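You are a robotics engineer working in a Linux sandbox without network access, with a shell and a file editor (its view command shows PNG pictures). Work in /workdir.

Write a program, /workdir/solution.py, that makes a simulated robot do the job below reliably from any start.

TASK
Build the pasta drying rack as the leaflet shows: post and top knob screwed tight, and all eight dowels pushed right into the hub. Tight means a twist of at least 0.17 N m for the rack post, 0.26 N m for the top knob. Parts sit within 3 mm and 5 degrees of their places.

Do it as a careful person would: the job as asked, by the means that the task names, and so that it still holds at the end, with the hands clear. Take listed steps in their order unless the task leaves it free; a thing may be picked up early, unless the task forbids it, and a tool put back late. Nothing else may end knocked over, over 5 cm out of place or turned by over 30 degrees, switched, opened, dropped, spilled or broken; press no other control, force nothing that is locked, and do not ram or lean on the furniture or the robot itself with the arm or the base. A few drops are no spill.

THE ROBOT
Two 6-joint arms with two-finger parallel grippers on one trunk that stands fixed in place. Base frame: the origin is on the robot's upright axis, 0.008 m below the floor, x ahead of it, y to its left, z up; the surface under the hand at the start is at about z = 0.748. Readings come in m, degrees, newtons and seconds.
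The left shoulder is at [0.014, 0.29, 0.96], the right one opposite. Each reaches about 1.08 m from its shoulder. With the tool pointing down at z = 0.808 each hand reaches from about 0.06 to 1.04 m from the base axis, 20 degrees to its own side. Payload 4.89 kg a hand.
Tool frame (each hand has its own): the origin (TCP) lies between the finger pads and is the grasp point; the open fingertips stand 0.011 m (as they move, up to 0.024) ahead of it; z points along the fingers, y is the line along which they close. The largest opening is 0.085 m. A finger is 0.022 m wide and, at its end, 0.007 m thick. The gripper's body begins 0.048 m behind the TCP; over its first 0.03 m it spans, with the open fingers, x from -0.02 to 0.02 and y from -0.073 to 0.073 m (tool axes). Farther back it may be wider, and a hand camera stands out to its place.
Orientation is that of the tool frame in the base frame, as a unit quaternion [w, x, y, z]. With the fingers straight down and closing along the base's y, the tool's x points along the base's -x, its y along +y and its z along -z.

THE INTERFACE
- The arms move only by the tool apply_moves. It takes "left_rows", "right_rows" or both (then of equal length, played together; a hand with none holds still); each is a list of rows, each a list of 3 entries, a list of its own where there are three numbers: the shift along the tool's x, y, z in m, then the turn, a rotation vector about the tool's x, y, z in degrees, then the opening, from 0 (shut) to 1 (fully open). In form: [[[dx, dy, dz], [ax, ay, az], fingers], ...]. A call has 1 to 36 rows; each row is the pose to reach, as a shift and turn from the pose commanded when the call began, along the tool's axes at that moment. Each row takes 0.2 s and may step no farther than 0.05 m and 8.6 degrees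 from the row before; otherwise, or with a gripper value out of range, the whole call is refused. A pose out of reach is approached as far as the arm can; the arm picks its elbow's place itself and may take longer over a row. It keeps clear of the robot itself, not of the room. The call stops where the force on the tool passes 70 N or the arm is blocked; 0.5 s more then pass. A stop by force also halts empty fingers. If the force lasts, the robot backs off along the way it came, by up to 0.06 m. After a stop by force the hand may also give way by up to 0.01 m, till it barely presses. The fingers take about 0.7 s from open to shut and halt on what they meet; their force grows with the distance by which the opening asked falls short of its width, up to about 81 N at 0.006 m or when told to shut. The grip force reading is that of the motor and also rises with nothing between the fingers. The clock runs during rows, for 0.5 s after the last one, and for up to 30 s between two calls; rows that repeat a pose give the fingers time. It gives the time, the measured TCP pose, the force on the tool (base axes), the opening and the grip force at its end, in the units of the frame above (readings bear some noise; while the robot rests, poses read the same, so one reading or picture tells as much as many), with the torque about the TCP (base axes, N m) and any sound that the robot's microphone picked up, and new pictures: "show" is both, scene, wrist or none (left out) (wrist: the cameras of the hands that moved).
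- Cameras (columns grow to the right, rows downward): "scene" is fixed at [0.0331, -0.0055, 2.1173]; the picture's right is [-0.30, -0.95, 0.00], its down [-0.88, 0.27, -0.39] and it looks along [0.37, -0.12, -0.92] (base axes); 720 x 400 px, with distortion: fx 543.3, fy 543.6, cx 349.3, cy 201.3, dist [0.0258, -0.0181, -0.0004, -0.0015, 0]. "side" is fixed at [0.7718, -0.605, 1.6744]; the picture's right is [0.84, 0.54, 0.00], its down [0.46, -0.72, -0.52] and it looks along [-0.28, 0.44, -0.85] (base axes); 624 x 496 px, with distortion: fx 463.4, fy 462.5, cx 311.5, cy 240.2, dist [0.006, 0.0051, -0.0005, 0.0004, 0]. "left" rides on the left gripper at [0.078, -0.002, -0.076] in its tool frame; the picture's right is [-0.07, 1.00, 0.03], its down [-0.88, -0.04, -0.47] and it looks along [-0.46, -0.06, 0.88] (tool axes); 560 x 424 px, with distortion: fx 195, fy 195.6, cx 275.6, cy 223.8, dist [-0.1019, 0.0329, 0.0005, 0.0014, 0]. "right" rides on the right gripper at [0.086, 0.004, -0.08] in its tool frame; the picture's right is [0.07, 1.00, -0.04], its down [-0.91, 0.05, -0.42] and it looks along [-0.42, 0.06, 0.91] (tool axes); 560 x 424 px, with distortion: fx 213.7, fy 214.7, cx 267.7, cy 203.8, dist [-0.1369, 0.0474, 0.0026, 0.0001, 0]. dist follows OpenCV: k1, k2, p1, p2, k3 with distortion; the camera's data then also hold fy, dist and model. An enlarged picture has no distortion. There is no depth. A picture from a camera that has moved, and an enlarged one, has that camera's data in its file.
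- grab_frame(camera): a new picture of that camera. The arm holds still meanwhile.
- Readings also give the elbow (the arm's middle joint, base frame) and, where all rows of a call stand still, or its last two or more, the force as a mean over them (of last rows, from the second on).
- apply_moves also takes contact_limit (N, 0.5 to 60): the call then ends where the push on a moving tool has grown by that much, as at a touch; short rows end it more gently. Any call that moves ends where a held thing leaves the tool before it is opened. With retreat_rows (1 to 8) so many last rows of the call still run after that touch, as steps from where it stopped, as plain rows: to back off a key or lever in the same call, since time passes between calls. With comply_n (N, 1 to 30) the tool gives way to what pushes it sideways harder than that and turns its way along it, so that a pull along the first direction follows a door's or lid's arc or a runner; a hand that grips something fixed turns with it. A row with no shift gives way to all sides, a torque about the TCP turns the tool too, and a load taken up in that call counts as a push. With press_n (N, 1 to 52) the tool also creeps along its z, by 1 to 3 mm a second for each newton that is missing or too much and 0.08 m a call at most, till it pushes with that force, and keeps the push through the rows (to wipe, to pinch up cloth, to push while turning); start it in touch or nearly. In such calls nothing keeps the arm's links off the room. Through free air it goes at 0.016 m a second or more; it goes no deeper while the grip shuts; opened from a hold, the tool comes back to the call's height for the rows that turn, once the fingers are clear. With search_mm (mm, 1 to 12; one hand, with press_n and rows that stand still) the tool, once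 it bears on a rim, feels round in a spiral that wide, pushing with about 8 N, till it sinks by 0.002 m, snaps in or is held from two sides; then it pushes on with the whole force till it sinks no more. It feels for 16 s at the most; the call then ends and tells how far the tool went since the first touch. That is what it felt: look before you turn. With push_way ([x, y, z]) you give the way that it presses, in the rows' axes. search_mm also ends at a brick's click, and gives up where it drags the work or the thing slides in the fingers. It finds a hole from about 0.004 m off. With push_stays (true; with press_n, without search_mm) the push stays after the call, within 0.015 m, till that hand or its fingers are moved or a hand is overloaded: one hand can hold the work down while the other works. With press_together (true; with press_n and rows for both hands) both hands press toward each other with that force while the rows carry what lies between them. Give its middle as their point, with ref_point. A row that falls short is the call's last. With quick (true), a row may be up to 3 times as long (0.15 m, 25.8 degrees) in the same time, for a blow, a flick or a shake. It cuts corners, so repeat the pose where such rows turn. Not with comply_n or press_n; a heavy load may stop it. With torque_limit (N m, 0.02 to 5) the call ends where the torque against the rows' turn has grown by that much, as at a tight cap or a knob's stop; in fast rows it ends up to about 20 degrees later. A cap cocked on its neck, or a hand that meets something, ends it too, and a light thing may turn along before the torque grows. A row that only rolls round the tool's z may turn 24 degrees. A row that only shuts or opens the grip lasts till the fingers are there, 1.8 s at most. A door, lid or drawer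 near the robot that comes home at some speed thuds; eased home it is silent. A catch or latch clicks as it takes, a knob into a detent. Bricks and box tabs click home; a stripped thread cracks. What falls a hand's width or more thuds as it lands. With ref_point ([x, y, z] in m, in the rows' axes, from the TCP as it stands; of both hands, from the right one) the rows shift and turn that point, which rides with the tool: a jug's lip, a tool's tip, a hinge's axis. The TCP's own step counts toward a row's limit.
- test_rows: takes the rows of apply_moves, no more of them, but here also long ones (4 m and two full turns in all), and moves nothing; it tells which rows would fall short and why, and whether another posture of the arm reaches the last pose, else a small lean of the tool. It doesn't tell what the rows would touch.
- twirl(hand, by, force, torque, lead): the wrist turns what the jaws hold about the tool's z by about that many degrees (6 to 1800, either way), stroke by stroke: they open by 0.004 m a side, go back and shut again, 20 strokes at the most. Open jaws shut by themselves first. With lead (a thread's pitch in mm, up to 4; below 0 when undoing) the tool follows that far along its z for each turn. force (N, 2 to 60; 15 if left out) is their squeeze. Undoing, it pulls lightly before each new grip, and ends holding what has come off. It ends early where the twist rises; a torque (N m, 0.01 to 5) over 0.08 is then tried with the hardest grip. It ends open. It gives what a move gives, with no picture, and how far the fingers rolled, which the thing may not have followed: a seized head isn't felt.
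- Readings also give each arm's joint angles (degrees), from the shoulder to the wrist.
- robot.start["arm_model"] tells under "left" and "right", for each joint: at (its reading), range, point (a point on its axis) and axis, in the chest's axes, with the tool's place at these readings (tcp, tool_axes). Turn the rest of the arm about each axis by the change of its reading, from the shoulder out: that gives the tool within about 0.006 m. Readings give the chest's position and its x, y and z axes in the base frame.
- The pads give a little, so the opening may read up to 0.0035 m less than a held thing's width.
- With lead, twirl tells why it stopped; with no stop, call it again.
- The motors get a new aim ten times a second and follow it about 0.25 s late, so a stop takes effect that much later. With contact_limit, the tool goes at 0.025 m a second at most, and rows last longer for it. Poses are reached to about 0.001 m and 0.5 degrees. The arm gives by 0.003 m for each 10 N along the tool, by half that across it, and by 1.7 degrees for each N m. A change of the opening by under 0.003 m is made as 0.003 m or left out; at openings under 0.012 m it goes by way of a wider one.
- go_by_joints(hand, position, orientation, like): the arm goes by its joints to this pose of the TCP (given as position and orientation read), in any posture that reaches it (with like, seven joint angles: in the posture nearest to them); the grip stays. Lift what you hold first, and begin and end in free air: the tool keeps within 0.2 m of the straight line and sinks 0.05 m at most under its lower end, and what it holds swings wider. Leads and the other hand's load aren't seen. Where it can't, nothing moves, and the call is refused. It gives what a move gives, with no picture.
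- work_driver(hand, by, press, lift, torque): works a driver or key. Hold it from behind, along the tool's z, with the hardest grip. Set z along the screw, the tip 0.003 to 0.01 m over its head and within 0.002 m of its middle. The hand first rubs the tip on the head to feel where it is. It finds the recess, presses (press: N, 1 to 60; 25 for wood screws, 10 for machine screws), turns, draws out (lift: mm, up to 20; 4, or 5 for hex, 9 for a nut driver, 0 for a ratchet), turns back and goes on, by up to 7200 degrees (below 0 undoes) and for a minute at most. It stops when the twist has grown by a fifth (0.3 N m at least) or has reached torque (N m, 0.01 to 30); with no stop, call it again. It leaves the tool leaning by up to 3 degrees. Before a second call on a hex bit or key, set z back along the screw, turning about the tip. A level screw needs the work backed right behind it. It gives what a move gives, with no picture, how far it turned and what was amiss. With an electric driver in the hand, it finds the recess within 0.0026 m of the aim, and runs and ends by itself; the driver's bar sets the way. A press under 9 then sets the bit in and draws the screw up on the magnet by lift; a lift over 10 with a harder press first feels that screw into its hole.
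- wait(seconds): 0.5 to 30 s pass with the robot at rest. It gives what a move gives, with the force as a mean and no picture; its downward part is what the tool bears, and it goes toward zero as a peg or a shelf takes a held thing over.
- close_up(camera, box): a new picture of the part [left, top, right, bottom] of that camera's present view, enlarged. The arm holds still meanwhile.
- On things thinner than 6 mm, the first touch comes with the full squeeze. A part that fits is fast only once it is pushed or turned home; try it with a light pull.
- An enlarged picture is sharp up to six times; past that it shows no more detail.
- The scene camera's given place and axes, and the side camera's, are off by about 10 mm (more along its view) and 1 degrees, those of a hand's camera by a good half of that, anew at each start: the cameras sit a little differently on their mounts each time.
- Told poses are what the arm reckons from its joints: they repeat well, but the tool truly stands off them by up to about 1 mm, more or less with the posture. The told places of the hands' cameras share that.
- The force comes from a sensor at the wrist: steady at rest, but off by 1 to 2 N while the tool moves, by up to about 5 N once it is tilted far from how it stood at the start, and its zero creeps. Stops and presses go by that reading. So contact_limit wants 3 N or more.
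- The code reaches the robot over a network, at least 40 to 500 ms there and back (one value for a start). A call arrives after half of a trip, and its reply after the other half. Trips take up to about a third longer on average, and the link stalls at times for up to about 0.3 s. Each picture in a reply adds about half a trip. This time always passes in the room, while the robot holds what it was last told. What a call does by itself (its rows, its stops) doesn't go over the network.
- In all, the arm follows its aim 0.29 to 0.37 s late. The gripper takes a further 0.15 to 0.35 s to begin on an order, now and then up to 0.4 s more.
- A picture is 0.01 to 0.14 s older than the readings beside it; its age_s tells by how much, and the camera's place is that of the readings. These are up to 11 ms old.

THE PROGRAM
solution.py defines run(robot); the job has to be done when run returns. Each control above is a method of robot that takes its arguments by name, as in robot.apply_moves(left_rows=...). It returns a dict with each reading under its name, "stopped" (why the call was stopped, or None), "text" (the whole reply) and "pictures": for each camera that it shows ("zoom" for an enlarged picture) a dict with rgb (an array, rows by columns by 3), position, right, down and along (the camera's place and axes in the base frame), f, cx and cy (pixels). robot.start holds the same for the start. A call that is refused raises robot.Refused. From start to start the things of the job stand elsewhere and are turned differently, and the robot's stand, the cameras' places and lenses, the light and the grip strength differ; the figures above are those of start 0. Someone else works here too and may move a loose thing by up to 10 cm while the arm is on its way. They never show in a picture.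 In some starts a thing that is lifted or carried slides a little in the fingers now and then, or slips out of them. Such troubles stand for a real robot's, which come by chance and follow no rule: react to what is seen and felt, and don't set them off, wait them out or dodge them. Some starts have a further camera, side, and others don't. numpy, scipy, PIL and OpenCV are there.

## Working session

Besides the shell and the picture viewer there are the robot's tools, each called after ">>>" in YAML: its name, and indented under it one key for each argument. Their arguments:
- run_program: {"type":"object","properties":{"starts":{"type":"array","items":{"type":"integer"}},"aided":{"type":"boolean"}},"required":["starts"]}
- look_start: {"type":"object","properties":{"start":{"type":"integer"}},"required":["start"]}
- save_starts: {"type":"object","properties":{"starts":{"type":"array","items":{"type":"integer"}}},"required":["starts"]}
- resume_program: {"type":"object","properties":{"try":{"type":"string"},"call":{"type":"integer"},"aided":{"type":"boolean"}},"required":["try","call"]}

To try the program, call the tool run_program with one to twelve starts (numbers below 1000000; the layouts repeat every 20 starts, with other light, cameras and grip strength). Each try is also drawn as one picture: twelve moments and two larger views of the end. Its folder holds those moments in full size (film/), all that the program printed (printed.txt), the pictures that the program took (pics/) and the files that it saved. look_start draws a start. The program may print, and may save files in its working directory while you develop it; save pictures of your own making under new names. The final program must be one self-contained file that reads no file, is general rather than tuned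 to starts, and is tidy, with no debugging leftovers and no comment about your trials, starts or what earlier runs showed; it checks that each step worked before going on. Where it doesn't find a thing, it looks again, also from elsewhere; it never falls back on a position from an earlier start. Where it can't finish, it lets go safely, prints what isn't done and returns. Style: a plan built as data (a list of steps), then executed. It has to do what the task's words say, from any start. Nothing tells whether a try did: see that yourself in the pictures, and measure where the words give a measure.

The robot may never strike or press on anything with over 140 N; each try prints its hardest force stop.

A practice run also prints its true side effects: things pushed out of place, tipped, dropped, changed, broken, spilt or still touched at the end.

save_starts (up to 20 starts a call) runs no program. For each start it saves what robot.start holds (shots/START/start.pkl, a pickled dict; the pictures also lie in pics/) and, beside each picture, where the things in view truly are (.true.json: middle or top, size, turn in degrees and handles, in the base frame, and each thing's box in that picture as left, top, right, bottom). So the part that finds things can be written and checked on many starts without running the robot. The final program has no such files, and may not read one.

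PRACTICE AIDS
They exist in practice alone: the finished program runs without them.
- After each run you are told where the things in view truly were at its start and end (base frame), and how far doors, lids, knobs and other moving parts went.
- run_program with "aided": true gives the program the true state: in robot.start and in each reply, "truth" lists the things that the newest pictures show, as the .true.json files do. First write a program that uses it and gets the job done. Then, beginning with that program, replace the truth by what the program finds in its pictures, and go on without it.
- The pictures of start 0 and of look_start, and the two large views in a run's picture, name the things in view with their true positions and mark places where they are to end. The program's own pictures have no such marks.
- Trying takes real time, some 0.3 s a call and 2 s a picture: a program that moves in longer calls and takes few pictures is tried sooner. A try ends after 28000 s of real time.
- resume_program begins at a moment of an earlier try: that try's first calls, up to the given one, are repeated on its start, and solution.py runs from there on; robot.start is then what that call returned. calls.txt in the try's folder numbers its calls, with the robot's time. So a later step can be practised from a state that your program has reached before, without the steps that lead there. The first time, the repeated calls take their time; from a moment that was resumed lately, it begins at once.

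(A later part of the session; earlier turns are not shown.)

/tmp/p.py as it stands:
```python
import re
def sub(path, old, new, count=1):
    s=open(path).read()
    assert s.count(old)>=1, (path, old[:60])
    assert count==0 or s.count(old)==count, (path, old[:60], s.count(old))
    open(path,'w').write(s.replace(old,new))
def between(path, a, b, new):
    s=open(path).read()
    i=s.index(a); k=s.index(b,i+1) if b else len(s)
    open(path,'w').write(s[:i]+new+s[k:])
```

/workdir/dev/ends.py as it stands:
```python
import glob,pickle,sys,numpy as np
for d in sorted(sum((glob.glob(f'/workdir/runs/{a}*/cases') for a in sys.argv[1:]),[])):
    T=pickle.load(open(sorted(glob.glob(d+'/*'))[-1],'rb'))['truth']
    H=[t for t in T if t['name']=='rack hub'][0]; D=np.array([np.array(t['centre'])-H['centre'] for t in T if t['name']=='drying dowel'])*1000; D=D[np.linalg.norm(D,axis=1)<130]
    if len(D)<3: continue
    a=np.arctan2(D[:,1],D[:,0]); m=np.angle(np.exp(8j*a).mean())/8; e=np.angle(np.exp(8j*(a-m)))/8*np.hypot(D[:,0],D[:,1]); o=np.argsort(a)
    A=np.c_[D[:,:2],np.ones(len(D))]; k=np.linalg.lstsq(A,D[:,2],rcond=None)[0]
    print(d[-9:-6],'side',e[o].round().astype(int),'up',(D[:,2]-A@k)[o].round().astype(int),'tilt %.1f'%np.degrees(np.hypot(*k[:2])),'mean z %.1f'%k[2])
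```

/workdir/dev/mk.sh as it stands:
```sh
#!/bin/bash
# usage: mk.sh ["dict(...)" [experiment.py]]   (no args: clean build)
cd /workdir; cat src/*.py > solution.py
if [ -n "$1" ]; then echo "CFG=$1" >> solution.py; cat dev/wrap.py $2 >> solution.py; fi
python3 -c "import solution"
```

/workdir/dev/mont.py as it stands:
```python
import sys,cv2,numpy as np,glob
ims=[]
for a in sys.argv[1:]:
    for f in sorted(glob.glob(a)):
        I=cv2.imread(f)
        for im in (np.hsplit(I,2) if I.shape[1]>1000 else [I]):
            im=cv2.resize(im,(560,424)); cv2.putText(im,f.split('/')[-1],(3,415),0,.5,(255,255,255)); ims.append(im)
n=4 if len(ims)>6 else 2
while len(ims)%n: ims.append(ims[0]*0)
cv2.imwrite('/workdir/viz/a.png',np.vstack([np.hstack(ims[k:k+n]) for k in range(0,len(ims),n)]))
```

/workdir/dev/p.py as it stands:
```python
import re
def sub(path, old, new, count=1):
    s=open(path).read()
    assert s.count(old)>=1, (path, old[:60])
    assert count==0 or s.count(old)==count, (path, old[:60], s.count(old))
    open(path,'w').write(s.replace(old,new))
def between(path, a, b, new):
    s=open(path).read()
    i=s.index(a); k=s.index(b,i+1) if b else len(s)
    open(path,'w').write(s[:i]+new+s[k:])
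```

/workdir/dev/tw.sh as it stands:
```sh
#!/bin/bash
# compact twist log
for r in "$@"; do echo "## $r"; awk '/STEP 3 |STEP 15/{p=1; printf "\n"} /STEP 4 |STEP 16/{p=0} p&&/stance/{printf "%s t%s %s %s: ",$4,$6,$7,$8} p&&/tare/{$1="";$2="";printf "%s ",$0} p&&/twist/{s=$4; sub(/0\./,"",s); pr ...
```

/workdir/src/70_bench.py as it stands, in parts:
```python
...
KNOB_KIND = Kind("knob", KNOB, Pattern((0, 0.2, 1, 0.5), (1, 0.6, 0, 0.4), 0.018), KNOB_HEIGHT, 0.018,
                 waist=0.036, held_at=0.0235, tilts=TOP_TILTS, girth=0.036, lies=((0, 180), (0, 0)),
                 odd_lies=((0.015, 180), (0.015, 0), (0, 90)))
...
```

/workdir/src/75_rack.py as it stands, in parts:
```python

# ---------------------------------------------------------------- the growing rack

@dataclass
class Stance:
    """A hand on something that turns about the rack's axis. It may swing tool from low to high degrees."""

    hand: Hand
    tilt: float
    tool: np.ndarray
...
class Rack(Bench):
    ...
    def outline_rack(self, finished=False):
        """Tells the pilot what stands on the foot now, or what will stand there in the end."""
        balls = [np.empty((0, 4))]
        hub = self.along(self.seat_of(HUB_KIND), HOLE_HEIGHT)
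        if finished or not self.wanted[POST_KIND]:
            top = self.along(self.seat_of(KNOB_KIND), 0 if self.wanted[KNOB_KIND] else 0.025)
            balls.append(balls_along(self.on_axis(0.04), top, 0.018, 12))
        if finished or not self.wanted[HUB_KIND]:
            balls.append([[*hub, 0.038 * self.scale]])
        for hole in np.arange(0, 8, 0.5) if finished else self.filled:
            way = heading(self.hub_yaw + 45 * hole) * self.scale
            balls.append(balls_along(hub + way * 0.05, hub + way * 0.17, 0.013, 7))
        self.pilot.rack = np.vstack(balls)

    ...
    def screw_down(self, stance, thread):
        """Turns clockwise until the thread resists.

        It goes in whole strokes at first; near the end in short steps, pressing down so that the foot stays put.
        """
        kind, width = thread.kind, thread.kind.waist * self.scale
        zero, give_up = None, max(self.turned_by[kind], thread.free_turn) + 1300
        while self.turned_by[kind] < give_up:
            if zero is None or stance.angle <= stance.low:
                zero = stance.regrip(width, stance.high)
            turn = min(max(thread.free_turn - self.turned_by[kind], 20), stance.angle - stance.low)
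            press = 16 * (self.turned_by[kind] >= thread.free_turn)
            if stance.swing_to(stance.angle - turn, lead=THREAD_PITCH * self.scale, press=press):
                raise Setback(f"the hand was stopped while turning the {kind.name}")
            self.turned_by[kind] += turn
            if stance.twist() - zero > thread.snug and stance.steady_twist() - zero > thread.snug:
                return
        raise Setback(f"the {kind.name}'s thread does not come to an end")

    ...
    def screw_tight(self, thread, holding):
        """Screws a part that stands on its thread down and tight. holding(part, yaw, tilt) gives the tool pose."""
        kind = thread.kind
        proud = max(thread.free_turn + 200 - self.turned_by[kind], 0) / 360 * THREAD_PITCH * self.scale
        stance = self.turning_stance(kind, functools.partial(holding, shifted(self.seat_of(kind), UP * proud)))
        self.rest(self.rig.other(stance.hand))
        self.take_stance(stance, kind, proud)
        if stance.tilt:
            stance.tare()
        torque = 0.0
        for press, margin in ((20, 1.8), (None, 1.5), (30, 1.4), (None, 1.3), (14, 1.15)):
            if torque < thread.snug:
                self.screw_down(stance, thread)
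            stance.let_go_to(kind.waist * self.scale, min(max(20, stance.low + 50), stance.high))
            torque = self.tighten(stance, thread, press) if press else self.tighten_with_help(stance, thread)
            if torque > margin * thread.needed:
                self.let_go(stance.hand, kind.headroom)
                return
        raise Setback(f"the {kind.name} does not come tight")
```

```bash
cd /workdir; dev/tw.sh runs/052_start1* | sed -E 's/: (-?0[0-9] )+/: .. /' | grep -v '^$'; for s in 151 154 156; do grep -o "TRUE foot [^p]*" runs/052_start$s/log.txt | sed 's/TRUE foot//; s/ t0//' | uniq | tr -d '\n'; echo; done; grep -B3 -A3 "PRINT Trying to push" runs/052_start144/log.txt | cut -c1-170
```

```text
## runs/052_start138
right t0 -180 160: .. 13 13 13 <down 1190.0> 15 18 20 22 23 20 22 69 <T 0.45> 
left t0 -150 180: .. 52 52 40 <down 2160> 70 69 <T 0.69> 
## runs/052_start140
right t0 -180 150: .. 16 16 16 <down 1290.0> 18 20 20 20 19 41 40 42 42 <T 0.42> 
right t0 -180 150: .. 40 40 36 <down 2620> 41 43 41 <T 0.42> <help> 69 73 <T 0.71> 
## runs/052_start142
right t0 -180 150: .. 19 19 19 <down 1270.0> 21 19 21 63 <T 0.42> 
right t0 -180 150: .. 16 16 13 <down 2520> 30 44 60 48 69 65 <T 0.67> 
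## runs/052_start144
left t0 -160 180: .. 26 26 25 <down 1210.0> 27 25 51 45 <T 0.48> 
left t0 -160 180: .. 48 48 40 <down 2030> 53 48 45 <T 0.51> 
## runs/052_start146
right t0 -180 160: .. 10 24 24 24 <down 1250.0> 16 12 06 15 26 31 26 29 26 28 28 25 28 <T 0.29> <help> 31 26 37 33 29 28 19 24 19 10 11 17 26 30 <T 0.35> 
right t0 -180 160: .. 31 31 24 <down 1990> 28 32 34 <T 0.33> <help> 21 22 37 44 38 31 <T 0.41> 
## runs/052_start149
right t0 -180 160: .. 11 23 23 25 <down 1520.0> 46 41 <T 0.43> 
right t0 -180 160: .. 43 43 40 <down 2330> 45 44 47 <T 0.45> <help> 64 68 <T 0.66> 
## runs/052_start151
right t0 -180 160: .. 13 13 09 22 22 22 <down 1500.0> 20 20 22 22 22 21 23 20 25 22 22 22 19 20 19 19 <T 0.23> <help> 73 77 <T 0.75> 
right t0 -180 160: .. 18 18 18 <down 1930> 20 21 15 21 19 18 20 20 19 20 20 19 18 21 15 21 <T 0.21> <help> 54 64 70 <T 0.67> 
## runs/052_start152
right t0 -180 150: .. 11 60 60 65 <down 1620.0> 65 68 <T 0.66> 
right t0 -180 150: .. 66 66 50 <down 2230> 70 67 <T 0.69> 
## runs/052_start154
left t0 -150 180: .. 21 21 21 <down 1290.0> 21 28 27 24 29 27 27 27 <T 0.28> <help> 50 53 <T 0.51> 
left t0 -150 180: .. 25 25 21 <down 2500> 29 26 27 26 25 25 24 21 23 24 23 24 24 24 24 25 <T 0.28> <help> 54 64 64 68 <T 0.66> 
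## runs/052_start156
right t0 -180 160: .. 13 13 12 <down 1270.0> 17 15 20 18 20 25 23 23 24 21 25 24 24 25 23 21 <T 0.24> <help> 49 45 <T 0.47> 
left t0 -160 180: .. 20 20 21 <down 2610> 28 27 26 24 26 24 25 27 25 22 27 27 23 26 25 26 <T 0.27> <help> 52 55 59 69 69 <T 0.69> 
 [601  43 754] y-13  [603  42 754] y-66  [605  43 754] y-66  [604  43 754] y-66  [605  42 754] y-66  [604  42 754] y-66  [605  43 754] y-66  [606  44 754] y-67  [604  44 754] y-157 
 [662 136 754] y-74  [665 134 754] y-94  [665 135 754] y-94  [665 134 754] y-94  [665 134 754] y-95  [666 134 754] y-95  [667 133 754] y-95  [667 133 754] y-96  [668 133 754] y-96  [670 129 754] y176 
 [701  89 750] y-90  [702  89 750] y-112  [703  89 750] y-112  [702  89 750] y-112  [702  91 750] y-113  [706  87 750] y159 
[366 600s] TRUE foot [733  87 755] y177 t0 post [733  87 901] y-110 t0  hub [ 732   87 1010] y-168 t1 knob [ 931 -170  756] y36 t0
[366 600s] DOWELS [(1, -0.1, -0.7), (3, 0.5, -1.7), (5, -0.4, 0.3), (7, -0.9, 0.3)]
[373 611s] rack left hub at [ 733   87 1009] ax [0.002 0.002 1.   ] sup 0.88 err [ 0.6  1.  -1.1] true yaw -123.0 tilt 0 yaw 146.5
[378 618s] PRINT Trying to push dowel 5 into the hub: the dowel is not where it was seen
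[392 643s] spots {'hub': [], 'post': [], 'dowel': [(532, 294), (532, 246), (510, 380), (520, 336)], 'knob': [(934, -168)]}
[392 643s] == STEP 9 push dowel 5 into the hub real 727
[393 643s] TRUE foot [733  87 755] y177 t0 post [733  87 901] y-110 t0  hub [ 732   87 1010] y-123 t0 knob [ 931 -170  756] y36 t0
```

```bash
cd /workdir/runs/052_start144 && grep -E "spots|locate dowel|stance" log.txt | cut -c1-220 | head -16; sed -n '373,379p' calls.txt | cut -c1-150; ls fits | grep -E "^37[3-9]"; python3 /workdir/dev/mont.py fits/37[4-8]_locate.jpg
```

```text
[10 18s] spots {'hub': [(770, 264)], 'post': [(536, 96)], 'dowel': [(770, -190), (808, -272), (784, -234), (510, 378), (746, -154), (534, 248), (534, 294), (522, 336)], 'knob': [(864, 32)]}
[35 63s] spots {'hub': [(776, 262)], 'post': [(534, 92)], 'dowel': [(770, -192), (748, -154), (810, -276), (786, -236), (536, 252), (532, 296), (512, 382), (522, 338)], 'knob': [(868, 30)]}
[82 164s] stance left tilt 0 -160 180
[140 262s] spots {'hub': [(762, 246)], 'post': [], 'dowel': [(808, -278), (536, 250), (768, -192), (532, 294), (746, -156), (512, 382), (786, -236), (826, -282)], 'knob': [(934, -172)]}
[168 313s] stance left tilt 0 -150 180
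[184 336s] locate dowel at [ 748 -153  763] ax [ 0.886  0.464 -0.003] sup 1.00 err [-0.5  0.6  0.2] true yaw -62.0 tilt 90 2
[232 404s] locate dowel at [ 771 -190  763] ax [ 0.886  0.465 -0.001] sup 1.00 err [-0.4 -0.4 -0. ] true yaw -62.0 tilt 90 2
[282 482s] locate dowel at [ 786 -234  763] ax [ 0.885  0.465 -0.003] sup 1.00 err [-0.5  0.3 -0.2] true yaw -62.0 tilt 90 2
[328 552s] locate dowel at [ 811 -273  763] ax [ 0.886  0.463 -0.001] sup 1.00 err [-0.5  0.4 -0.2] true yaw -62.0 tilt 90 2
[392 643s] spots {'hub': [], 'post': [], 'dowel': [(532, 294), (532, 246), (510, 380), (520, 336)], 'knob': [(934, -168)]}
[398 657s] stance right tilt 10 -100 90
[415 678s] locate dowel at [537 251 762] ax [ 0.985  0.171 -0.013] sup 1.00 err [ 0.7  1.1 -0.9] true yaw -80.0 tilt 90 2
[464 741s] locate dowel at [535 297 762] ax [ 0.986  0.168 -0.015] sup 0.99 err [ 0.7  0.  -0.9] true yaw -80.0 tilt 90 2
[514 806s] locate dowel at [513 385 762] ax [ 0.986  0.166 -0.013] sup 1.00 err [-0.1  0.5 -0.9] true yaw -80.0 tilt 90 2
[558 864s] locate dowel at [524 342 762] ax [ 0.986  0.165 -0.013] sup 0.98 err [ 0.7  0.8 -1. ] true yaw -80.0 tilt 90 2
[626 967s] stance left tilt 0 -160 180
373 611.4 s close_up
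374 615.1 s apply_moves
375 615.2 s grab_frame
376 615.6 s close_up
377 617.7 s apply_moves
378 617.7 s close_up
379 620.4 s apply_moves
373_sight_rack.jpg
376_locate.jpg
378_locate.jpg
```

View /workdir/viz/a.png

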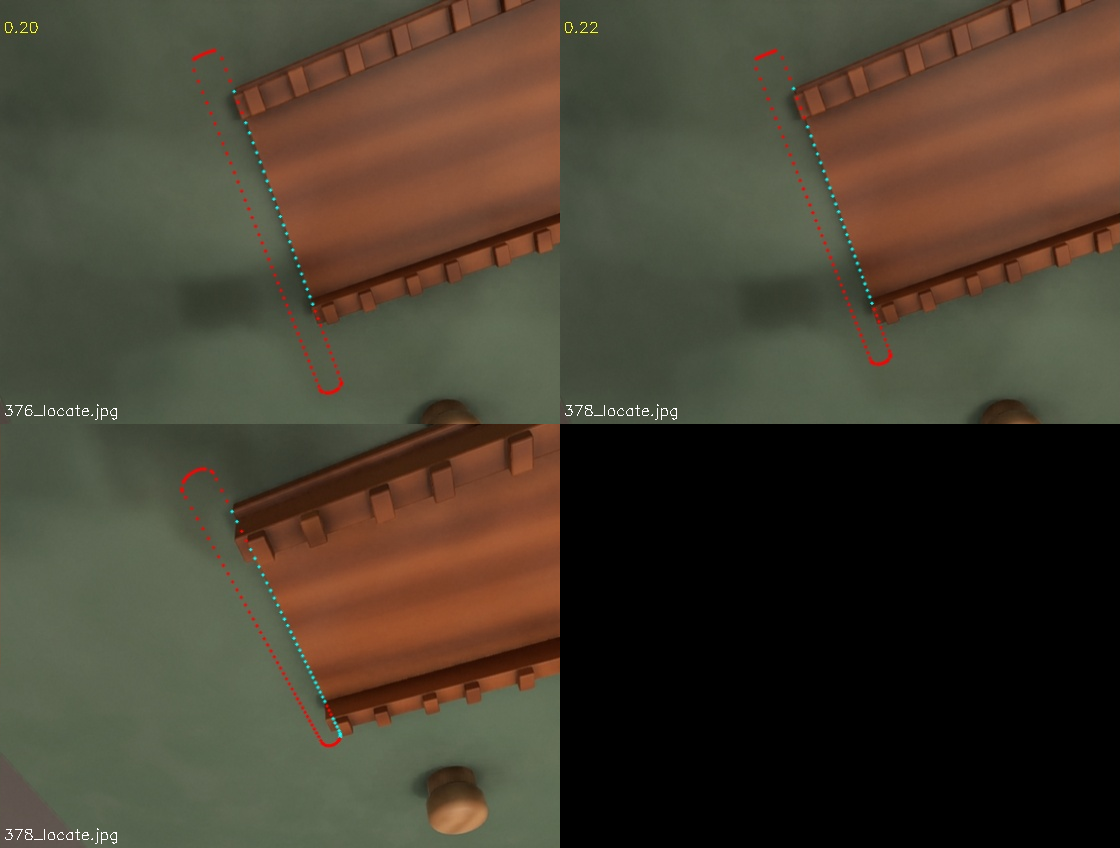

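```bash
cd /workdir && cat > dev/t.py <<'E'
from p import *
f='src/75_rack.py'
sub(f,"self.turned_by[kind], 20), stance.angle","self.turned_by[kind], 14), stance.angle")
sub(f,"((20, 1.8), (None, 1.5), (30, 1.4), (None, 1.3), (14, 1.15))","TIGHTENINGS")
sub(f,'''# ---------------------------------------------------------------- the growing rack

''','''# ---------------------------------------------------------------- the growing rack

# Ways to tighten, in the order tried: newtons of press (None: the other hand holds the foot instead),
# and the multiple of the needed torque that has to be felt.
TIGHTENINGS = ((None, 1.6), (20, 1.5), (None, 1.4), (30, 1.35), (None, 1.25), (14, 1.15))


''')
E
python3 dev/t.py; grep -n "TIGHTENINGS\|, 14), stance" src/75_rack.py; dev/mk.sh "dict(fails=8)"; cat src/50_room.py | sed -n '/^class Pilot/,$p'
```

```text
6:TIGHTENINGS = ((None, 1.6), (20, 1.5), (None, 1.4), (30, 1.35), (None, 1.25), (14, 1.15))
309:            turn = min(max(thread.free_turn - self.turned_by[kind], 14), stance.angle - stance.low)
372:        for press, margin in TIGHTENINGS:
class Pilot:
    """Judges arm postures by their clearance, and finds clear ways between them."""

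    MARGIN = 0.04

    def __init__(self, rig):
        self.rig, self.room = rig, None
        self.floor = TABLE_GUESS + Room.TALL
        self.rack = np.empty((0, 4))

    def crowding(self, hand, postures, other_at=None, work=None):
        """For each posture: 0 if all is clear, about 1 for each ball that just touches something.

        If the hand is at work on a point, its fingers and what lies close to that point do not count.
        """
        riders, rack, floor = hand.riders, self.rack, self.floor
        if work is not None:
            riders, rack, floor = GRIPPER_BALLS, rack[norm(rack[:, :3] - work) > 0.06], floor - 0.025
        centres, radii = hand.arm.balls(postures, riders)
        other = self.rig.other(hand)
        places, sizes = other.arm.balls(other.angles if other_at is None else other_at, other.riders)
        balls = np.vstack([np.column_stack([places[0], sizes]), rack])
        gaps = [(2, (cdist(centres.reshape(-1, 3), balls[:, :3]) - balls[:, 3]).min(axis=1).reshape(len(centres), -1)),
                (1, np.where(centres[..., 0] > 0.2, centres[..., 2] - floor, 1))]
        if self.room:
            gaps.append((1, self.room.distance(centres)))
        return sum(weight * (np.clip(1 - (gap - radii) / self.MARGIN, 0, 2) ** 3).sum(axis=1) for weight, gap in gaps)

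    def strain(self, hand, tools, other_at=None):
        """How awkward a series of nearby tool poses is; the other arm is taken to be at rest unless given."""
        postures = [hand.arm.solve(tool) for tool in tools]
        if any(posture is None for posture in postures) or np.ptp(postures, axis=0).max() > 170:
            return np.inf
        other_at = self.rig.other(hand).rest_angles if other_at is None else other_at
        crowding = self.crowding(hand, postures, other_at, place(tools[0])).max()
        return crowding + 0.3 * ramp(min(map(hand.arm.slack, postures)), 15, 0) ** 2

    def sweep(self, hand, tools, about):
        """How far, each way, the hand can swing these poses round an upright axis."""
        bearable = min(self.strain(hand, tools), 3) + 0.3
        ends = []
        for way in (-10, 10):
            angle = 0
            while abs(angle) < 330 and self.strain(hand, [turned(tool, UP * turn, about) for tool in tools
                                                          for turn in (angle, angle + way)]) < bearable:
                angle += way
            ends.append(angle)
        return ends

    def leg_cost(self, hand, start, end):
        degrees = np.abs((end - start) * [1.5, 1.5, 1, 0.6, 0.6, 0.5]).max()
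        return 10 + degrees * (1 + 40 * self.crowding(hand, np.linspace(start, end, 2 + int(degrees / 2))).mean())

    def route(self, hand, end):
        """The postures to pass through, from the present one to end."""
        start = hand.angles
        if self.crowding(hand, np.linspace(start, end, 50)).max() < 0.02:
            return [start, end]
        nodes = [start, end]
        for tool, rise in itertools.product(hand.arm.forward(np.linspace(start, end, 3))[0], (0.06, 0.15, 0.27, 0.38)):
            inward = unit(level(hand.arm.base - place(tool)))
            options = [hand.arm.solve(shifted(tool, UP * rise + inward * back)) for back in (0, 0.1, 0.2, 0.3)]
            nodes += [posture for posture in options if posture is not None][:2]
        for tool in hand.arm.forward([start, end])[0] if len(self.rack) else []:
            away = level(place(tool) - self.rack[0, :3])
            options = [hand.arm.solve(shifted(tool, UP * rise + unit(away) * out))
                       for out, rise in ((0.1, 0), (0.2, 0), (0.2, 0.25)) if norm(away) < 0.25]
            nodes += [posture for posture in options if posture is not None]
        costs = np.zeros((len(nodes), len(nodes)))
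        for i, k in itertools.combinations(range(len(nodes)), 2):
            costs[i, k] = self.leg_cost(hand, nodes[i], nodes[k])
        before = dijkstra(costs, directed=False, indices=1, return_predecessors=True)[1]
        order = [0]
        while order[-1] != 1:
            order.append(before[order[-1]])
        return [nodes[i] for i in order]

    def travel(self, hand, goal):
        end = hand.arm.solve(goal)
        if end is None:
            raise Setback(f"a place is out of the {hand.side} hand's reach")
        if np.abs(end - hand.angles).max() > 1:
            hand.follow(hand.track_through(self.route(hand, end)) + [goal])
            hand.trim()
```

```bash
cd /workdir && cat > dev/t.py <<'E'
from p import *
sub('src/75_rack.py',"for hole in np.arange(0, 8, 0.5) if finished else self.filled:","for hole in np.arange(0, 8, 0.5) if finished or not self.wanted[KNOB_KIND] else self.filled:")
E
python3 dev/t.py; dev/mk.sh "dict(fails=8)"
```

```text
(no output)
```

>>> run_program:
  starts: [161,163,165,167,168,170,173,175,177,179]
  aided: true

```text
start 161: the program ran to its end; ended at 1553 s after 827 calls; force stops 0; side effects: none; picture: runs/053_start161/film.png
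truly, at the start (base frame, m): marble foot middle [0.706, -0.052, 0.75], turned -69.0 degrees; rack hub middle [0.644, 0.095, 0.754], turned -97.0 degrees; drying dowel middle [0.653, 0.303, 0.758], turned -127.0 degrees; drying dowel middle [0.63, 0.267, 0.758], turned -127.0 degrees; drying dowel middle [0.607, 0.231, 0.758], turned -127.0 degrees; drying dowel middle [0.577, 0.201, 0.758], turned -127.0 degrees; drying dowel middle [0.641, -0.341, 0.758], turned -55.0 degrees; drying dowel middle [0.668, -0.374, 0.758], turned -55.0 degrees; drying dowel middle [0.688, -0.413, 0.758], turned -55.0 degrees; drying dowel middle [0.714, -0.446, 0.758], turned -55.0 degrees; rack post middle [0.482, -0.075, 0.767], turned 171.0 degrees; top knob middle [0.565, -0.215, 0.751], turned -65.0 degrees; dowel cradle middle [0.617, 0.25, 0.745], turned -127.0 degrees; dowel cradle middle [0.678, -0.394, 0.745], turned -55.0 degrees; leaflet middle [0.937, 0.049, 0.863], turned -89.0 degrees; post cradle middle [0.485, -0.051, 0.749], turned -9.0 degrees
truly, at the end (base frame, m): marble foot middle [0.705, -0.053, 0.75], turned -79.0 degrees; rack hub middle [0.706, -0.053, 0.993], turned -142.0 degrees; drying dowel middle [0.8, -0.064, 0.983], turned 83.0 degrees; drying dowel middle [0.694, -0.147, 0.983], turned 173.0 degrees; drying dowel middle [0.611, -0.042, 0.983], turned 84.0 degrees; drying dowel middle [0.717, 0.041, 0.983], turned -6.0 degrees; drying dowel middle [0.78, 0.006, 0.984], turned 128.0 degrees; drying dowel middle [0.647, 0.021, 0.984], turned -142.0 degrees; drying dowel middle [0.765, -0.127, 0.985], turned 38.0 degrees; drying dowel middle [0.631, -0.112, 0.986], turned -52.0 degrees; rack post middle [0.705, -0.053, 0.889], turned 102.0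 degrees; top knob middle [0.705, -0.053, 1.03], turned -43.0 degrees
The rack is built.

start 163: the program ran to its end; ended at 1320 s after 793 calls; force stops 0; side effects: none; picture: runs/053_start163/film.png
truly, at the start (base frame, m): marble foot middle [0.682, 0.086, 0.755], turned 96.0 degrees; rack hub middle [0.654, 0.261, 0.759], turned -96.0 degrees; drying dowel middle [0.606, 0.478, 0.763], turned -97.0 degrees; drying dowel middle [0.603, 0.435, 0.763], turned -97.0 degrees; drying dowel middle [0.601, 0.393, 0.763], turned -97.0 degrees; drying dowel middle [0.589, 0.351, 0.763], turned -97.0 degrees; drying dowel middle [0.524, -0.193, 0.763], turned -65.0 degrees; drying dowel middle [0.544, -0.229, 0.763], turned -65.0 degrees; drying dowel middle [0.557, -0.272, 0.763], turned -65.0 degrees; drying dowel middle [0.577, -0.308, 0.763], turned -65.0 degrees; rack post middle [0.496, 0.044, 0.771], turned -146.0 degrees; top knob middle [0.659, -0.141, 0.756], turned -59.0 degrees; dowel cradle middle [0.601, 0.414, 0.75], turned -97.0 degrees; leaflet middle [0.9, 0.279, 0.876], turned -86.0 degrees; dowel cradle middle [0.551, -0.251, 0.75], turned -65.0 degrees; chilli oil bottle middle [0.475, -0.469, 0.839], turned 80.0 degrees
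truly, at the end (base frame, m): marble foot middle [0.68, 0.093, 0.755], turned 87.0 degrees; rack hub middle [0.68, 0.093, 0.999], turned 43.0 degrees; drying dowel middle [0.584, 0.097, 0.989], turned -92.0 degrees; drying dowel middle [0.683, 0.188, 0.989], turned 178.0 degrees; drying dowel middle [0.775, 0.089, 0.989], turned 88.0 degrees; drying dowel middle [0.676, -0.002, 0.989], turned -2.0 degrees; drying dowel middle [0.744, 0.023, 0.99], turned 43.0 degrees; drying dowel middle [0.75, 0.158, 0.99], turned 133.0 degrees; drying dowel middle [0.615, 0.163, 0.99], turned -138.0 degrees; drying dowel middle [0.61, 0.028, 0.991], turned 133.0 degrees; rack post middle [0.68, 0.093, 0.894], turned -2.0 degrees; top knob middle [0.68, 0.093, 1.036], turned 35.0 degrees; chilli oil bottle middle [0.475, -0.469, 0.839], turned 80.0 degrees
Trying to start the top knob on its thread: the knob has moved
The rack is built.

start 165: the program ran to its end; ended at 1140 s after 714 calls; force stops 0; side effects: none; picture: runs/053_start165/film.png
truly, at the start (base frame, m): marble foot middle [0.704, 0.015, 0.76], turned -96.0 degrees; rack hub middle [0.545, 0.2, 0.764], turned -121.0 degrees; drying dowel middle [0.651, 0.434, 0.768], turned -98.0 degrees; drying dowel middle [0.648, 0.39, 0.768], turned -98.0 degrees; drying dowel middle [0.644, 0.346, 0.768], turned -98.0 degrees; drying dowel middle [0.632, 0.303, 0.768], turned -98.0 degrees; drying dowel middle [0.601, -0.201, 0.768], turned -88.0 degrees; drying dowel middle [0.605, -0.244, 0.768], turned -88.0 degrees; drying dowel middle [0.601, -0.289, 0.768], turned -88.0 degrees; drying dowel middle [0.605, -0.332, 0.768], turned -88.0 degrees; rack post middle [0.525, 0.005, 0.777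], turned 171.0 degrees; top knob middle [0.585, -0.1, 0.761], turned -106.0 degrees; dowel cradle middle [0.603, -0.267, 0.755], turned -88.0 degrees; chilli oil bottle middle [0.776, -0.229, 0.844], turned -134.0 degrees; dowel cradle middle [0.644, 0.368, 0.755], turned -98.0 degrees; post cradle middle [0.527, 0.03, 0.759], turned -8.0 degrees
truly, at the end (base frame, m): marble foot middle [0.703, 0.016, 0.76], turned -99.0 degrees; rack hub middle [0.703, 0.016, 1.013], turned -88.0 degrees; drying dowel middle [0.632, 0.084, 1.004], turned -134.0 degrees; drying dowel middle [0.771, 0.088, 1.004], turned -43.0 degrees; drying dowel middle [0.774, -0.052, 1.003], turned -133.0 degrees; drying dowel middle [0.635, -0.055, 1.003], turned 136.0 degrees; drying dowel middle [0.604, 0.012, 1.002], turned -88.0 degrees; drying dowel middle [0.707, -0.082, 1.002], turned 2.0 degrees; drying dowel middle [0.699, 0.115, 1.002], turned -177.0 degrees; drying dowel middle [0.802, 0.02, 1.003], turned 92.0 degrees; rack post middle [0.703, 0.016, 0.904], turned -75.0 degrees; top knob middle [0.703, 0.016, 1.051], turned 89.0 degrees
The rack is built.

start 167: the program ran to its end; ended at 1125 s after 660 calls; force stops 0; side effects: none; picture: runs/053_start167/film.png
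truly, at the start (base frame, m): marble foot middle [0.72, 0.109, 0.761], turned 125.0 degrees; rack hub middle [0.627, 0.259, 0.765], turned -88.0 degrees; drying dowel middle [0.648, 0.532, 0.769], turned -93.0 degrees; drying dowel middle [0.648, 0.492, 0.769], turned -93.0 degrees; drying dowel middle [0.648, 0.452, 0.769], turned -93.0 degrees; drying dowel middle [0.641, 0.412, 0.769], turned -93.0 degrees; drying dowel middle [0.592, -0.102, 0.769], turned -118.0 degrees; drying dowel middle [0.575, -0.139, 0.769], turned -118.0 degrees; drying dowel middle [0.552, -0.172, 0.769], turned -118.0 degrees; drying dowel middle [0.536, -0.208, 0.769], turned -118.0 degrees; rack post middle [0.511, 0.131, 0.777], turned -12.0 degrees; top knob middle [0.822, -0.027, 0.762], turned -147.0 degrees; pink salt rock middle [0.742, -0.272, 0.801], turned -54.0 degrees; dowel cradle middle [0.563, -0.156, 0.757], turned -118.0 degrees; post cradle middle [0.516, 0.153, 0.76], turned -12.0 degrees; dowel cradle middle [0.647, 0.472, 0.757], turned -93.0 degrees
truly, at the end (base frame, m): marble foot middle [0.722, 0.107, 0.761], turned 125.0 degrees; rack hub middle [0.723, 0.108, 0.991], turned 179.0 degrees; drying dowel middle [0.788, 0.169, 0.983], turned 134.0 degrees; drying dowel middle [0.66, 0.172, 0.984], turned -135.0 degrees; drying dowel middle [0.785, 0.043, 0.982], turned 44.0 degrees; drying dowel middle [0.658, 0.046, 0.983], turned -46.0 degrees; drying dowel middle [0.633, 0.109, 0.982], turned -91.0 degrees; drying dowel middle [0.725, 0.197, 0.981], turned 178.0 degrees; drying dowel middle [0.721, 0.018, 0.982], turned -1.0 degrees; drying dowel middle [0.812, 0.106, 0.982], turned 89.0 degrees; rack post middle [0.722, 0.107, 0.893], turned 143.0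 degrees; top knob middle [0.722, 0.107, 1.026], turned 32.0 degrees
Trying to put the top knob where the dowels will not overhang it: the knob has moved
The rack is built.

start 168: the program ran to its end; ended at 1115 s after 697 calls; force stops 0; side effects: none; picture: runs/053_start168/film.png
truly, at the start (base frame, m): marble foot middle [0.643, -0.164, 0.748], turned -179.0 degrees; rack hub middle [0.691, 0.064, 0.752], turned -98.0 degrees; drying dowel middle [0.555, 0.212, 0.756], turned -118.0 degrees; drying dowel middle [0.537, 0.173, 0.756], turned -118.0 degrees; drying dowel middle [0.52, 0.133, 0.756], turned -118.0 degrees; drying dowel middle [0.495, 0.099, 0.756], turned -118.0 degrees; drying dowel middle [0.482, -0.336, 0.756], turned -124.0 degrees; drying dowel middle [0.461, -0.373, 0.756], turned -124.0 degrees; drying dowel middle [0.431, -0.406, 0.756], turned -124.0 degrees; drying dowel middle [0.41, -0.442, 0.756], turned -124.0 degrees; rack post middle [0.471, -0.102, 0.765], turned -11.0 degrees; top knob middle [0.723, -0.287, 0.749], turned 59.0 degrees; dowel cradle middle [0.446, -0.39, 0.744], turned -124.0 degrees; dowel cradle middle [0.527, 0.153, 0.744], turned -118.0 degrees; leaflet middle [0.906, 0.094, 0.859], turned -86.0 degrees; post cradle middle [0.477, -0.078, 0.747], turned -11.0 degrees
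truly, at the end (base frame, m): marble foot middle [0.644, -0.163, 0.748], turned 174.0 degrees; rack hub middle [0.644, -0.163, 0.993], turned -14.0 degrees; drying dowel middle [0.595, -0.081, 0.985], turned 31.0 degrees; drying dowel middle [0.562, -0.212, 0.984], turned -59.0 degrees; drying dowel middle [0.693, -0.245, 0.984], turned 31.0 degrees; drying dowel middle [0.726, -0.114, 0.983], turned 121.0 degrees; drying dowel middle [0.736, -0.187, 0.983], turned -105.0 degrees; drying dowel middle [0.62, -0.255, 0.983], turned 166.0 degrees; drying dowel middle [0.667, -0.071, 0.983], turned -15.0 degrees; drying dowel middle [0.552, -0.139, 0.984], turned 75.0 degrees; rack post middle [0.644, -0.163, 0.888], turned -49.0 degrees; top knob middle [0.644, -0.163, 1.03], turned -68.0 degrees
The rack is built.

start 170: the program ran to its end; ended at 1735 s after 804 calls; force stops 0; side effects: none; picture: runs/053_start170/film.png
truly, at the start (base frame, m): marble foot middle [0.795, -0.014, 0.751], turned 5.0 degrees; rack hub middle [0.652, 0.093, 0.755], turned -123.0 degrees; drying dowel middle [0.663, 0.409, 0.759], turned -109.0 degrees; drying dowel middle [0.652, 0.37, 0.759], turned -109.0 degrees; drying dowel middle [0.642, 0.331, 0.759], turned -109.0 degrees; drying dowel middle [0.624, 0.294, 0.759], turned -109.0 degrees; drying dowel middle [0.862, -0.264, 0.759], turned -92.0 degrees; drying dowel middle [0.863, -0.303, 0.759], turned -92.0 degrees; drying dowel middle [0.856, -0.345, 0.759], turned -92.0 degrees; drying dowel middle [0.857, -0.385, 0.759], turned -92.0 degrees; rack post middle [0.591, -0.063, 0.767], turned -163.0 degrees; top knob middle [0.767, -0.178, 0.752], turned -80.0 degrees; dowel cradle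 middle [0.646, 0.35, 0.747], turned -109.0 degrees; tumbler middle [0.64, -0.296, 0.782], turned 93.0 degrees; post cradle middle [0.584, -0.042, 0.75], turned 17.0 degrees; leaflet middle [0.986, 0.213, 0.879], turned -85.0 degrees
truly, at the end (base frame, m): marble foot middle [0.796, -0.017, 0.751], turned -8.0 degrees; rack hub middle [0.797, -0.017, 0.984], turned -46.0 degrees; drying dowel middle [0.733, 0.048, 0.975], turned -135.0 degrees; drying dowel middle [0.861, 0.047, 0.975], turned 135.0 degrees; drying dowel middle [0.86, -0.082, 0.975], turned 44.0 degrees; drying dowel middle [0.732, -0.08, 0.974], turned -45.0 degrees; drying dowel middle [0.706, -0.015, 0.974], turned -91.0 degrees; drying dowel middle [0.795, -0.108, 0.974], turned -1.0 degrees; drying dowel middle [0.798, 0.074, 0.974], turned -1.0 degrees; drying dowel middle [0.887, -0.018, 0.974], turned -91.0 degrees; rack post middle [0.796, -0.017, 0.884], turned -142.0 degrees; top knob middle [0.796, -0.017, 1.019], turned 1.0 degrees
Trying to find the parts: the views of the foot do not agree
The rack is built.

start 173: the program ran to its end; ended at 1996 s after 1036 calls; force stops 0; side effects: none; picture: runs/053_start173/film.png
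truly, at the start (base frame, m): marble foot middle [0.865, -0.033, 0.756], turned -83.0 degrees; rack hub middle [0.875, 0.174, 0.76], turned -111.0 degrees; drying dowel middle [0.777, 0.399, 0.765], turned -86.0 degrees; drying dowel middle [0.784, 0.354, 0.765], turned -86.0 degrees; drying dowel middle [0.79, 0.309, 0.765], turned -86.0 degrees; drying dowel middle [0.787, 0.264, 0.765], turned -86.0 degrees; drying dowel middle [0.839, -0.24, 0.765], turned -69.0 degrees; drying dowel middle [0.858, -0.281, 0.765], turned -69.0 degrees; drying dowel middle [0.868, -0.325, 0.765], turned -69.0 degrees; drying dowel middle [0.888, -0.366, 0.765], turned -69.0 degrees; rack post middle [0.695, -0.002, 0.774], turned -168.0 degrees; top knob middle [0.941, -0.131, 0.757], turned 115.0 degrees; dowel cradle middle [0.785, 0.331, 0.751], turned -86.0 degrees; post cradle middle [0.688, 0.022, 0.755], turned 12.0 degrees
truly, at the end (base frame, m): marble foot middle [0.864, -0.035, 0.756], turned -88.0 degrees; rack hub middle [0.864, -0.035, 1.014], turned -165.0 degrees; drying dowel middle [0.962, -0.009, 1.004], turned 105.0 degrees; drying dowel middle [0.839, 0.062, 1.005], turned -165.0 degrees; drying dowel middle [0.89, -0.132, 1.004], turned 14.0 degrees; drying dowel middle [0.767, -0.061, 1.004], turned -76.0 degrees; drying dowel middle [0.813, -0.122, 1.003], turned -31.0 degrees; drying dowel middle [0.777, 0.016, 1.003], turned -121.0 degrees; drying dowel middle [0.915, 0.052, 1.003], turned 149.0 degrees; drying dowel middle [0.951, -0.086, 1.004], turned 59.0 degrees; rack post middle [0.864, -0.035, 0.904], turned -163.0 degrees; top knob middle [0.864, -0.035, 1.053], turned -151.0 degrees
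The rack is built.

start 175: the program ran to its end; ended at 1563 s after 894 calls; force stops 0; side effects: none; picture: runs/053_start175/film.png
truly, at the start (base frame, m): marble foot middle [0.647, 0.055, 0.763], turned -82.0 degrees; rack hub middle [0.627, 0.242, 0.767], turned 172.0 degrees; drying dowel middle [0.545, 0.448, 0.771], turned -83.0 degrees; drying dowel middle [0.554, 0.404, 0.771], turned -83.0 degrees; drying dowel middle [0.563, 0.36, 0.771], turned -83.0 degrees; drying dowel middle [0.562, 0.315, 0.771], turned -83.0 degrees; drying dowel middle [0.722, -0.168, 0.771], turned -110.0 degrees; drying dowel middle [0.71, -0.211, 0.771], turned -110.0 degrees; drying dowel middle [0.689, -0.252, 0.771], turned -110.0 degrees; drying dowel middle [0.676, -0.295, 0.771], turned -110.0 degrees; rack post middle [0.475, 0.097, 0.781], turned 5.0 degrees; top knob middle [0.688, -0.091, 0.764], turned -67.0 degrees; leaflet middle [0.88, 0.243, 0.881], turned -77.0 degrees; dowel cradle middle [0.557, 0.382, 0.758], turned -83.0 degrees; dowel cradle middle [0.699, -0.231, 0.758], turned -110.0 degrees; post cradle middle [0.474, 0.123, 0.762], turned 4.0 degrees
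truly, at the end (base frame, m): marble foot middle [0.647, 0.052, 0.763], turned -85.0 degrees; rack hub middle [0.647, 0.051, 1.019], turned -179.0 degrees; drying dowel middle [0.575, 0.12, 1.011], turned -134.0 degrees; drying dowel middle [0.716, 0.123, 1.01], turned 136.0 degrees; drying dowel middle [0.72, -0.017, 1.009], turned 46.0 degrees; drying dowel middle [0.578, -0.021, 1.009], turned -44.0 degrees; drying dowel middle [0.547, 0.049, 1.009], turned 92.0 degrees; drying dowel middle [0.649, -0.049, 1.008], turned -179.0 degrees; drying dowel middle [0.644, 0.151, 1.009], turned 1.0 degrees; drying dowel middle [0.747, 0.054, 1.009], turned 92.0 degrees; rack post middle [0.647, 0.052, 0.91], turned 19.0 degrees; top knob middle [0.647, 0.052, 1.058], turned -166.0 degrees
The rack is built.

start 177: the program ran to its end; ended at 1568 s after 738 calls; force stops 0; side effects: none; picture: runs/053_start177/film.png
truly, at the start (base frame, m): marble foot middle [0.708, -0.067, 0.759], turned -173.0 degrees; rack hub middle [0.626, 0.17, 0.763], turned -18.0 degrees; drying dowel middle [0.62, 0.374, 0.767], turned -88.0 degrees; drying dowel middle [0.624, 0.334, 0.767], turned -88.0 degrees; drying dowel middle [0.628, 0.293, 0.767], turned -88.0 degrees; drying dowel middle [0.624, 0.253, 0.767], turned -88.0 degrees; drying dowel middle [0.413, -0.288, 0.767], turned -64.0 degrees; drying dowel middle [0.432, -0.322, 0.767], turned -64.0 degrees; drying dowel middle [0.445, -0.362, 0.767], turned -64.0 degrees; drying dowel middle [0.465, -0.397, 0.767], turned -64.0 degrees; rack post middle [0.5, -0.086, 0.775], turned 179.0 degrees; top knob middle [0.763, -0.24, 0.76], turned -178.0 degrees; balsamic bottle middle [0.633,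 -0.29, 0.82], turned -88.0 degrees; dowel cradle middle [0.439, -0.342, 0.755], turned -64.0 degrees; post cradle middle [0.5, -0.063, 0.758], turned -1.0 degrees; dowel cradle middle [0.625, 0.313, 0.755], turned -88.0 degrees
truly, at the end (base frame, m): marble foot middle [0.714, -0.067, 0.759], turned 174.0 degrees; rack hub middle [0.714, -0.067, 0.991], turned -60.0 degrees; drying dowel middle [0.802, -0.091, 0.982], turned 75.0 degrees; drying dowel middle [0.69, -0.155, 0.982], turned -16.0 degrees; drying dowel middle [0.627, -0.043, 0.982], turned -106.0 degrees; drying dowel middle [0.738, 0.02, 0.982], turned 165.0 degrees; drying dowel middle [0.793, -0.023, 0.983], turned -60.0 degrees; drying dowel middle [0.669, 0.011, 0.983], turned -150.0 degrees; drying dowel middle [0.759, -0.146, 0.983], turned 30.0 degrees; drying dowel middle [0.636, -0.113, 0.983], turned -60.0 degrees; rack post middle [0.714, -0.067, 0.892], turned -119.0 degrees; top knob middle [0.714, -0.067, 1.026], turned 74.0 degrees
The rack is built.

start 179: the program ran to its end; ended at 1463 s after 761 calls; force stops 0; side effects: none; picture: runs/053_start179/film.png
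truly, at the start (base frame, m): marble foot middle [0.649, 0.013, 0.761], turned 178.0 degrees; rack hub middle [0.66, 0.216, 0.766], turned 61.0 degrees; drying dowel middle [0.521, 0.439, 0.77], turned -82.0 degrees; drying dowel middle [0.531, 0.395, 0.77], turned -82.0 degrees; drying dowel middle [0.54, 0.35, 0.77], turned -82.0 degrees; drying dowel middle [0.541, 0.304, 0.77], turned -82.0 degrees; drying dowel middle [0.6, -0.242, 0.77], turned -75.0 degrees; drying dowel middle [0.615, -0.284, 0.77], turned -75.0 degrees; drying dowel middle [0.621, -0.33, 0.77], turned -75.0 degrees; drying dowel middle [0.636, -0.372, 0.77], turned -75.0 degrees; rack post middle [0.427, 0.046, 0.779], turned 14.0 degrees; top knob middle [0.673, -0.144, 0.762], turned -83.0 degrees; dowel cradle middle [0.618, -0.307, 0.757], turned -75.0 degrees; dowel cradle middle [0.534, 0.372, 0.757], turned -82.0 degrees; post cradle middle [0.422, 0.072, 0.76], turned 14.0 degrees; leaflet middle [0.907, 0.265, 0.873], turned -94.0 degrees
truly, at the end (base frame, m): marble foot middle [0.65, 0.013, 0.761], turned 175.0 degrees; rack hub middle [0.65, 0.013, 1.021], turned 54.0 degrees; drying dowel middle [0.569, 0.073, 1.012], turned -126.0 degrees; drying dowel middle [0.71, 0.095, 1.011], turned -36.0 degrees; drying dowel middle [0.732, -0.047, 1.011], turned 54.0 degrees; drying dowel middle [0.591, -0.069, 1.011], turned -36.0 degrees; drying dowel middle [0.55, -0.003, 1.01], turned -81.0 degrees; drying dowel middle [0.666, -0.087, 1.01], turned 9.0 degrees; drying dowel middle [0.634, 0.113, 1.01], turned 9.0 degrees; drying dowel middle [0.75, 0.029, 1.01], turned -81.0 degrees; rack post middle [0.65, 0.013, 0.91], turned 94.0 degrees; top knob middle [0.65, 0.013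, 1.06], turned 86.0 degrees
Trying to put the top knob where the dowels will not overhang it: the knob slipped out of the right hand
Trying to slide the hub onto the post: the hub is not where it was seen
The rack is built.
```

```bash
cd /workdir; cp -r src bak/src_f; dev/tw.sh runs/053_start1* | sed -E 's/(-?0[0-9] ){3,}/.. /g' | grep -v '^$' | cut -c1-260; python3 dev/ends.py 053; grep -E "calib|PRINT" runs/053_start170/log.txt | cut -c1-170;  grep -E -A1 "PRINT" runs/053_start179/log.txt | cut -c1-170; grep "locate hub" runs/053_start179/log.txt; ls runs/053_start170/fits | head -4; ls runs/053_start170/pics/*zoom.png | head -16 | xargs -n1 basename | tr '\n' ' '
```

```text
## runs/053_start161
right t0 -180 160: .. 10 20 20 20 <down 1360.0> <help> 57 61 <T 0.59> 
right t0 -180 160: .. 28 28 23 <down 1784> <help> 38 49 63 69 <T 0.66> 
## runs/053_start163
right t0 -180 160: .. 14 14 12 <down 1458.0> <help> 16 16 16 16 48 54 <T 0.51> 
right t0 -180 160: .. 15 15 11 35 35 31 <down 2094> <help> 58 68 60 74 <T 0.67> 
## runs/053_start165
right t0 -180 160: .. 13 13 13 <down 1528.0> <help> 17 19 19 22 21 21 70 <T 0.45> 
right t0 -180 160: .. 17 17 14 <down 2308> <help> 27 42 61 68 76 <T 0.72> 
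## runs/053_start167
left t0 -160 180: .. 12 12 10 61 61 57 <down 1276.0> <help> 79 65 <T 0.72> 
left t0 -160 180: .. 15 15 10 54 54 45 <down 1912> <help> 56 63 68 <T 0.66> 
## runs/053_start168
right t0 -180 150: .. 15 15 13 <down 1502.0> <help> 16 16 20 54 64 <T 0.59> 
right t0 -180 150: .. 36 36 30 <down 1988> <help> 42 57 69 75 <T 0.72> 
## runs/053_start170
left t10 -100 110:   tare [-0.01 0.02 0.02 0.02 0.03 0.03 0.04 0.04 0.03 0.01] .. 34 34 34 <down 1540.0> <help> 1.03 <T 0.52> 
right t10 -100 100:   tare [ 0.03 0.01 -0. -0. 0.01 0.01 -0.01 -0.02 0. 0.01] .. 14 14 10 41 41 35 <down 2014> <help> 46 55 68 66 <T 0.67> 
## runs/053_start173
right t20 -70 70:   tare [-0. 0. -0.01 0.02 0.04 0.03 0.04] .. 11 22 22 21 <down 1260.0> <help> 48 50 <T 0.49> 
right t20 -50 50:   tare [0.01 0.03 0.05 0.06 0.05 0.06] .. 32 32 22 <down 2432> <help> 46 54 24 48 33 <T 0.50> 
## runs/053_start175
left t0 -150 180: .. 12 12 10 18 18 16 <down 1748.0> <help> 37 69 <T 0.53> 
right t0 -180 160: .. 21 21 18 <down 2280> <help> 34 52 65 75 <T 0.70> 
## runs/053_start177
left t0 -150 180: .. 12 12 11 <down 1502.0> <help> 14 37 58 <T 0.48> 
right t0 -180 160: .. 29 29 23 <down 2280> <help> 41 54 61 68 68 <T 0.68> 
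## runs/053_start179
right t0 -180 160: .. 18 18 15 <down 1374.0> <help> 20 24 25 26 25 25 40 48 <T 0.44> 
right t0 -180 160: .. 29 29 25 <down 2150> <help> 43 62 68 <T 0.65> 
161 side [ 0 -1  0  0  0  0  0 -1] up [ 2 -1  0  0  1 -1  0 -1] tilt 0.3 mean z -8.9
163 side [1 0 0 0 0 0 0 0] up [ 0  1 -1  1  0  1 -1  1] tilt 0.4 mean z -9.1
165 side [ 0 -1  0  0  1 -1  1 -1] up [-1  1  0  0 -1  1 -1  1] tilt 0.2 mean z -9.3
167 side [-1  1  0  1 -1 -1  0  0] up [ 0 -1  1  0  1 -1  1 -1] tilt 0.1 mean z -8.5
168 side [ 1  0  1 -1  0  0  0  0] up [ 1 -1  1  0  0  0  1 -1] tilt 0.5 mean z -9.1
170 side [ 0  0 -1  0  0  1  0  1] up [ 0  1 -1  0  0  0 -1  1] tilt 0.2 mean z -9.4
173 side [ 0  0  0  0  0  0 -1  0] up [ 1 -1  1  0  0 -1  1 -1] tilt 0.2 mean z -9.6
175 side [-1 -1  0  1  0  0  0 -1] up [-1  1 -1  1  0  1 -2  2] tilt 0.5 mean z -9.1
177 side [ 0 -1  0  0  0  0  0 -1] up [ 1 -1  1  0  0 -1  1 -1] tilt 0.1 mean z -8.0
179 side [ 0  0  1  0  1  0  0 -1] up [-1  0  0  0  0  0 -1  1] tilt 0.4 mean z -9.9
[22 52s] calibrated left [  5.047   5.532 -11.828] s 0.9442 foot at [794 -14 750] ax [0. 0. 1.] sup 0.99 err [-0.9 -0.4 -0.5] true yaw 5.0 tilt 0
[35 80s] PRINT Trying to find the parts: the views of the foot do not agree
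[58 137s] calibrated right [-0.847  1.029  0.578] s 0.9471 foot at [795 -15 752] ax [0. 0. 1.] sup 0.76 err [ 0.3 -0.8  1.4] true yaw 5.0 tilt 0
[804 1735s] PRINT The rack is built.
[46 109s] PRINT Trying to put the top knob where the dowels will not overhang it: the knob slipped out of the right hand
[57 131s] spots {'hub': [(868, -340)], 'post': [(420, 74)], 'dowel': [(620, -332), (614, -286), (598, -244), (636, -374), (540, 304), (540, 350), (520, 438), (530, 394)],
--
[153 343s] PRINT Trying to slide the hub onto the post: the hub is not where it was seen
[164 365s] spots {'hub': [(656, 222)], 'post': [], 'dowel': [(636, -372), (600, -240), (522, 438), (620, -330), (540, 348), (530, 392), (616, -282), (540, 302)], 'knob': 
--
[761 1463s] PRINT The rack is built.
[761 1463s] END real 1689
[170 378s] locate hub at [659 216 766] ax [-0.003 -0.     1.   ] sup 0.87 err [-0.8  0.3 -0.5] true yaw 61.0 tilt 0 2
022_calibrate.jpg
035_calibrate.jpg
058_calibrate.jpg
062_locate.jpg
016_zoom.png 019_zoom.png 022_zoom.png 025_zoom.png 027_zoom.png 032_zoom.png 036_zoom.png 039_zoom.png 042_zoom.png 044_zoom.png 063_zoom.png 066_zoom.png 069_zoom.png 071_zoom.png 074_zoom.png 080_zoom.png 
```

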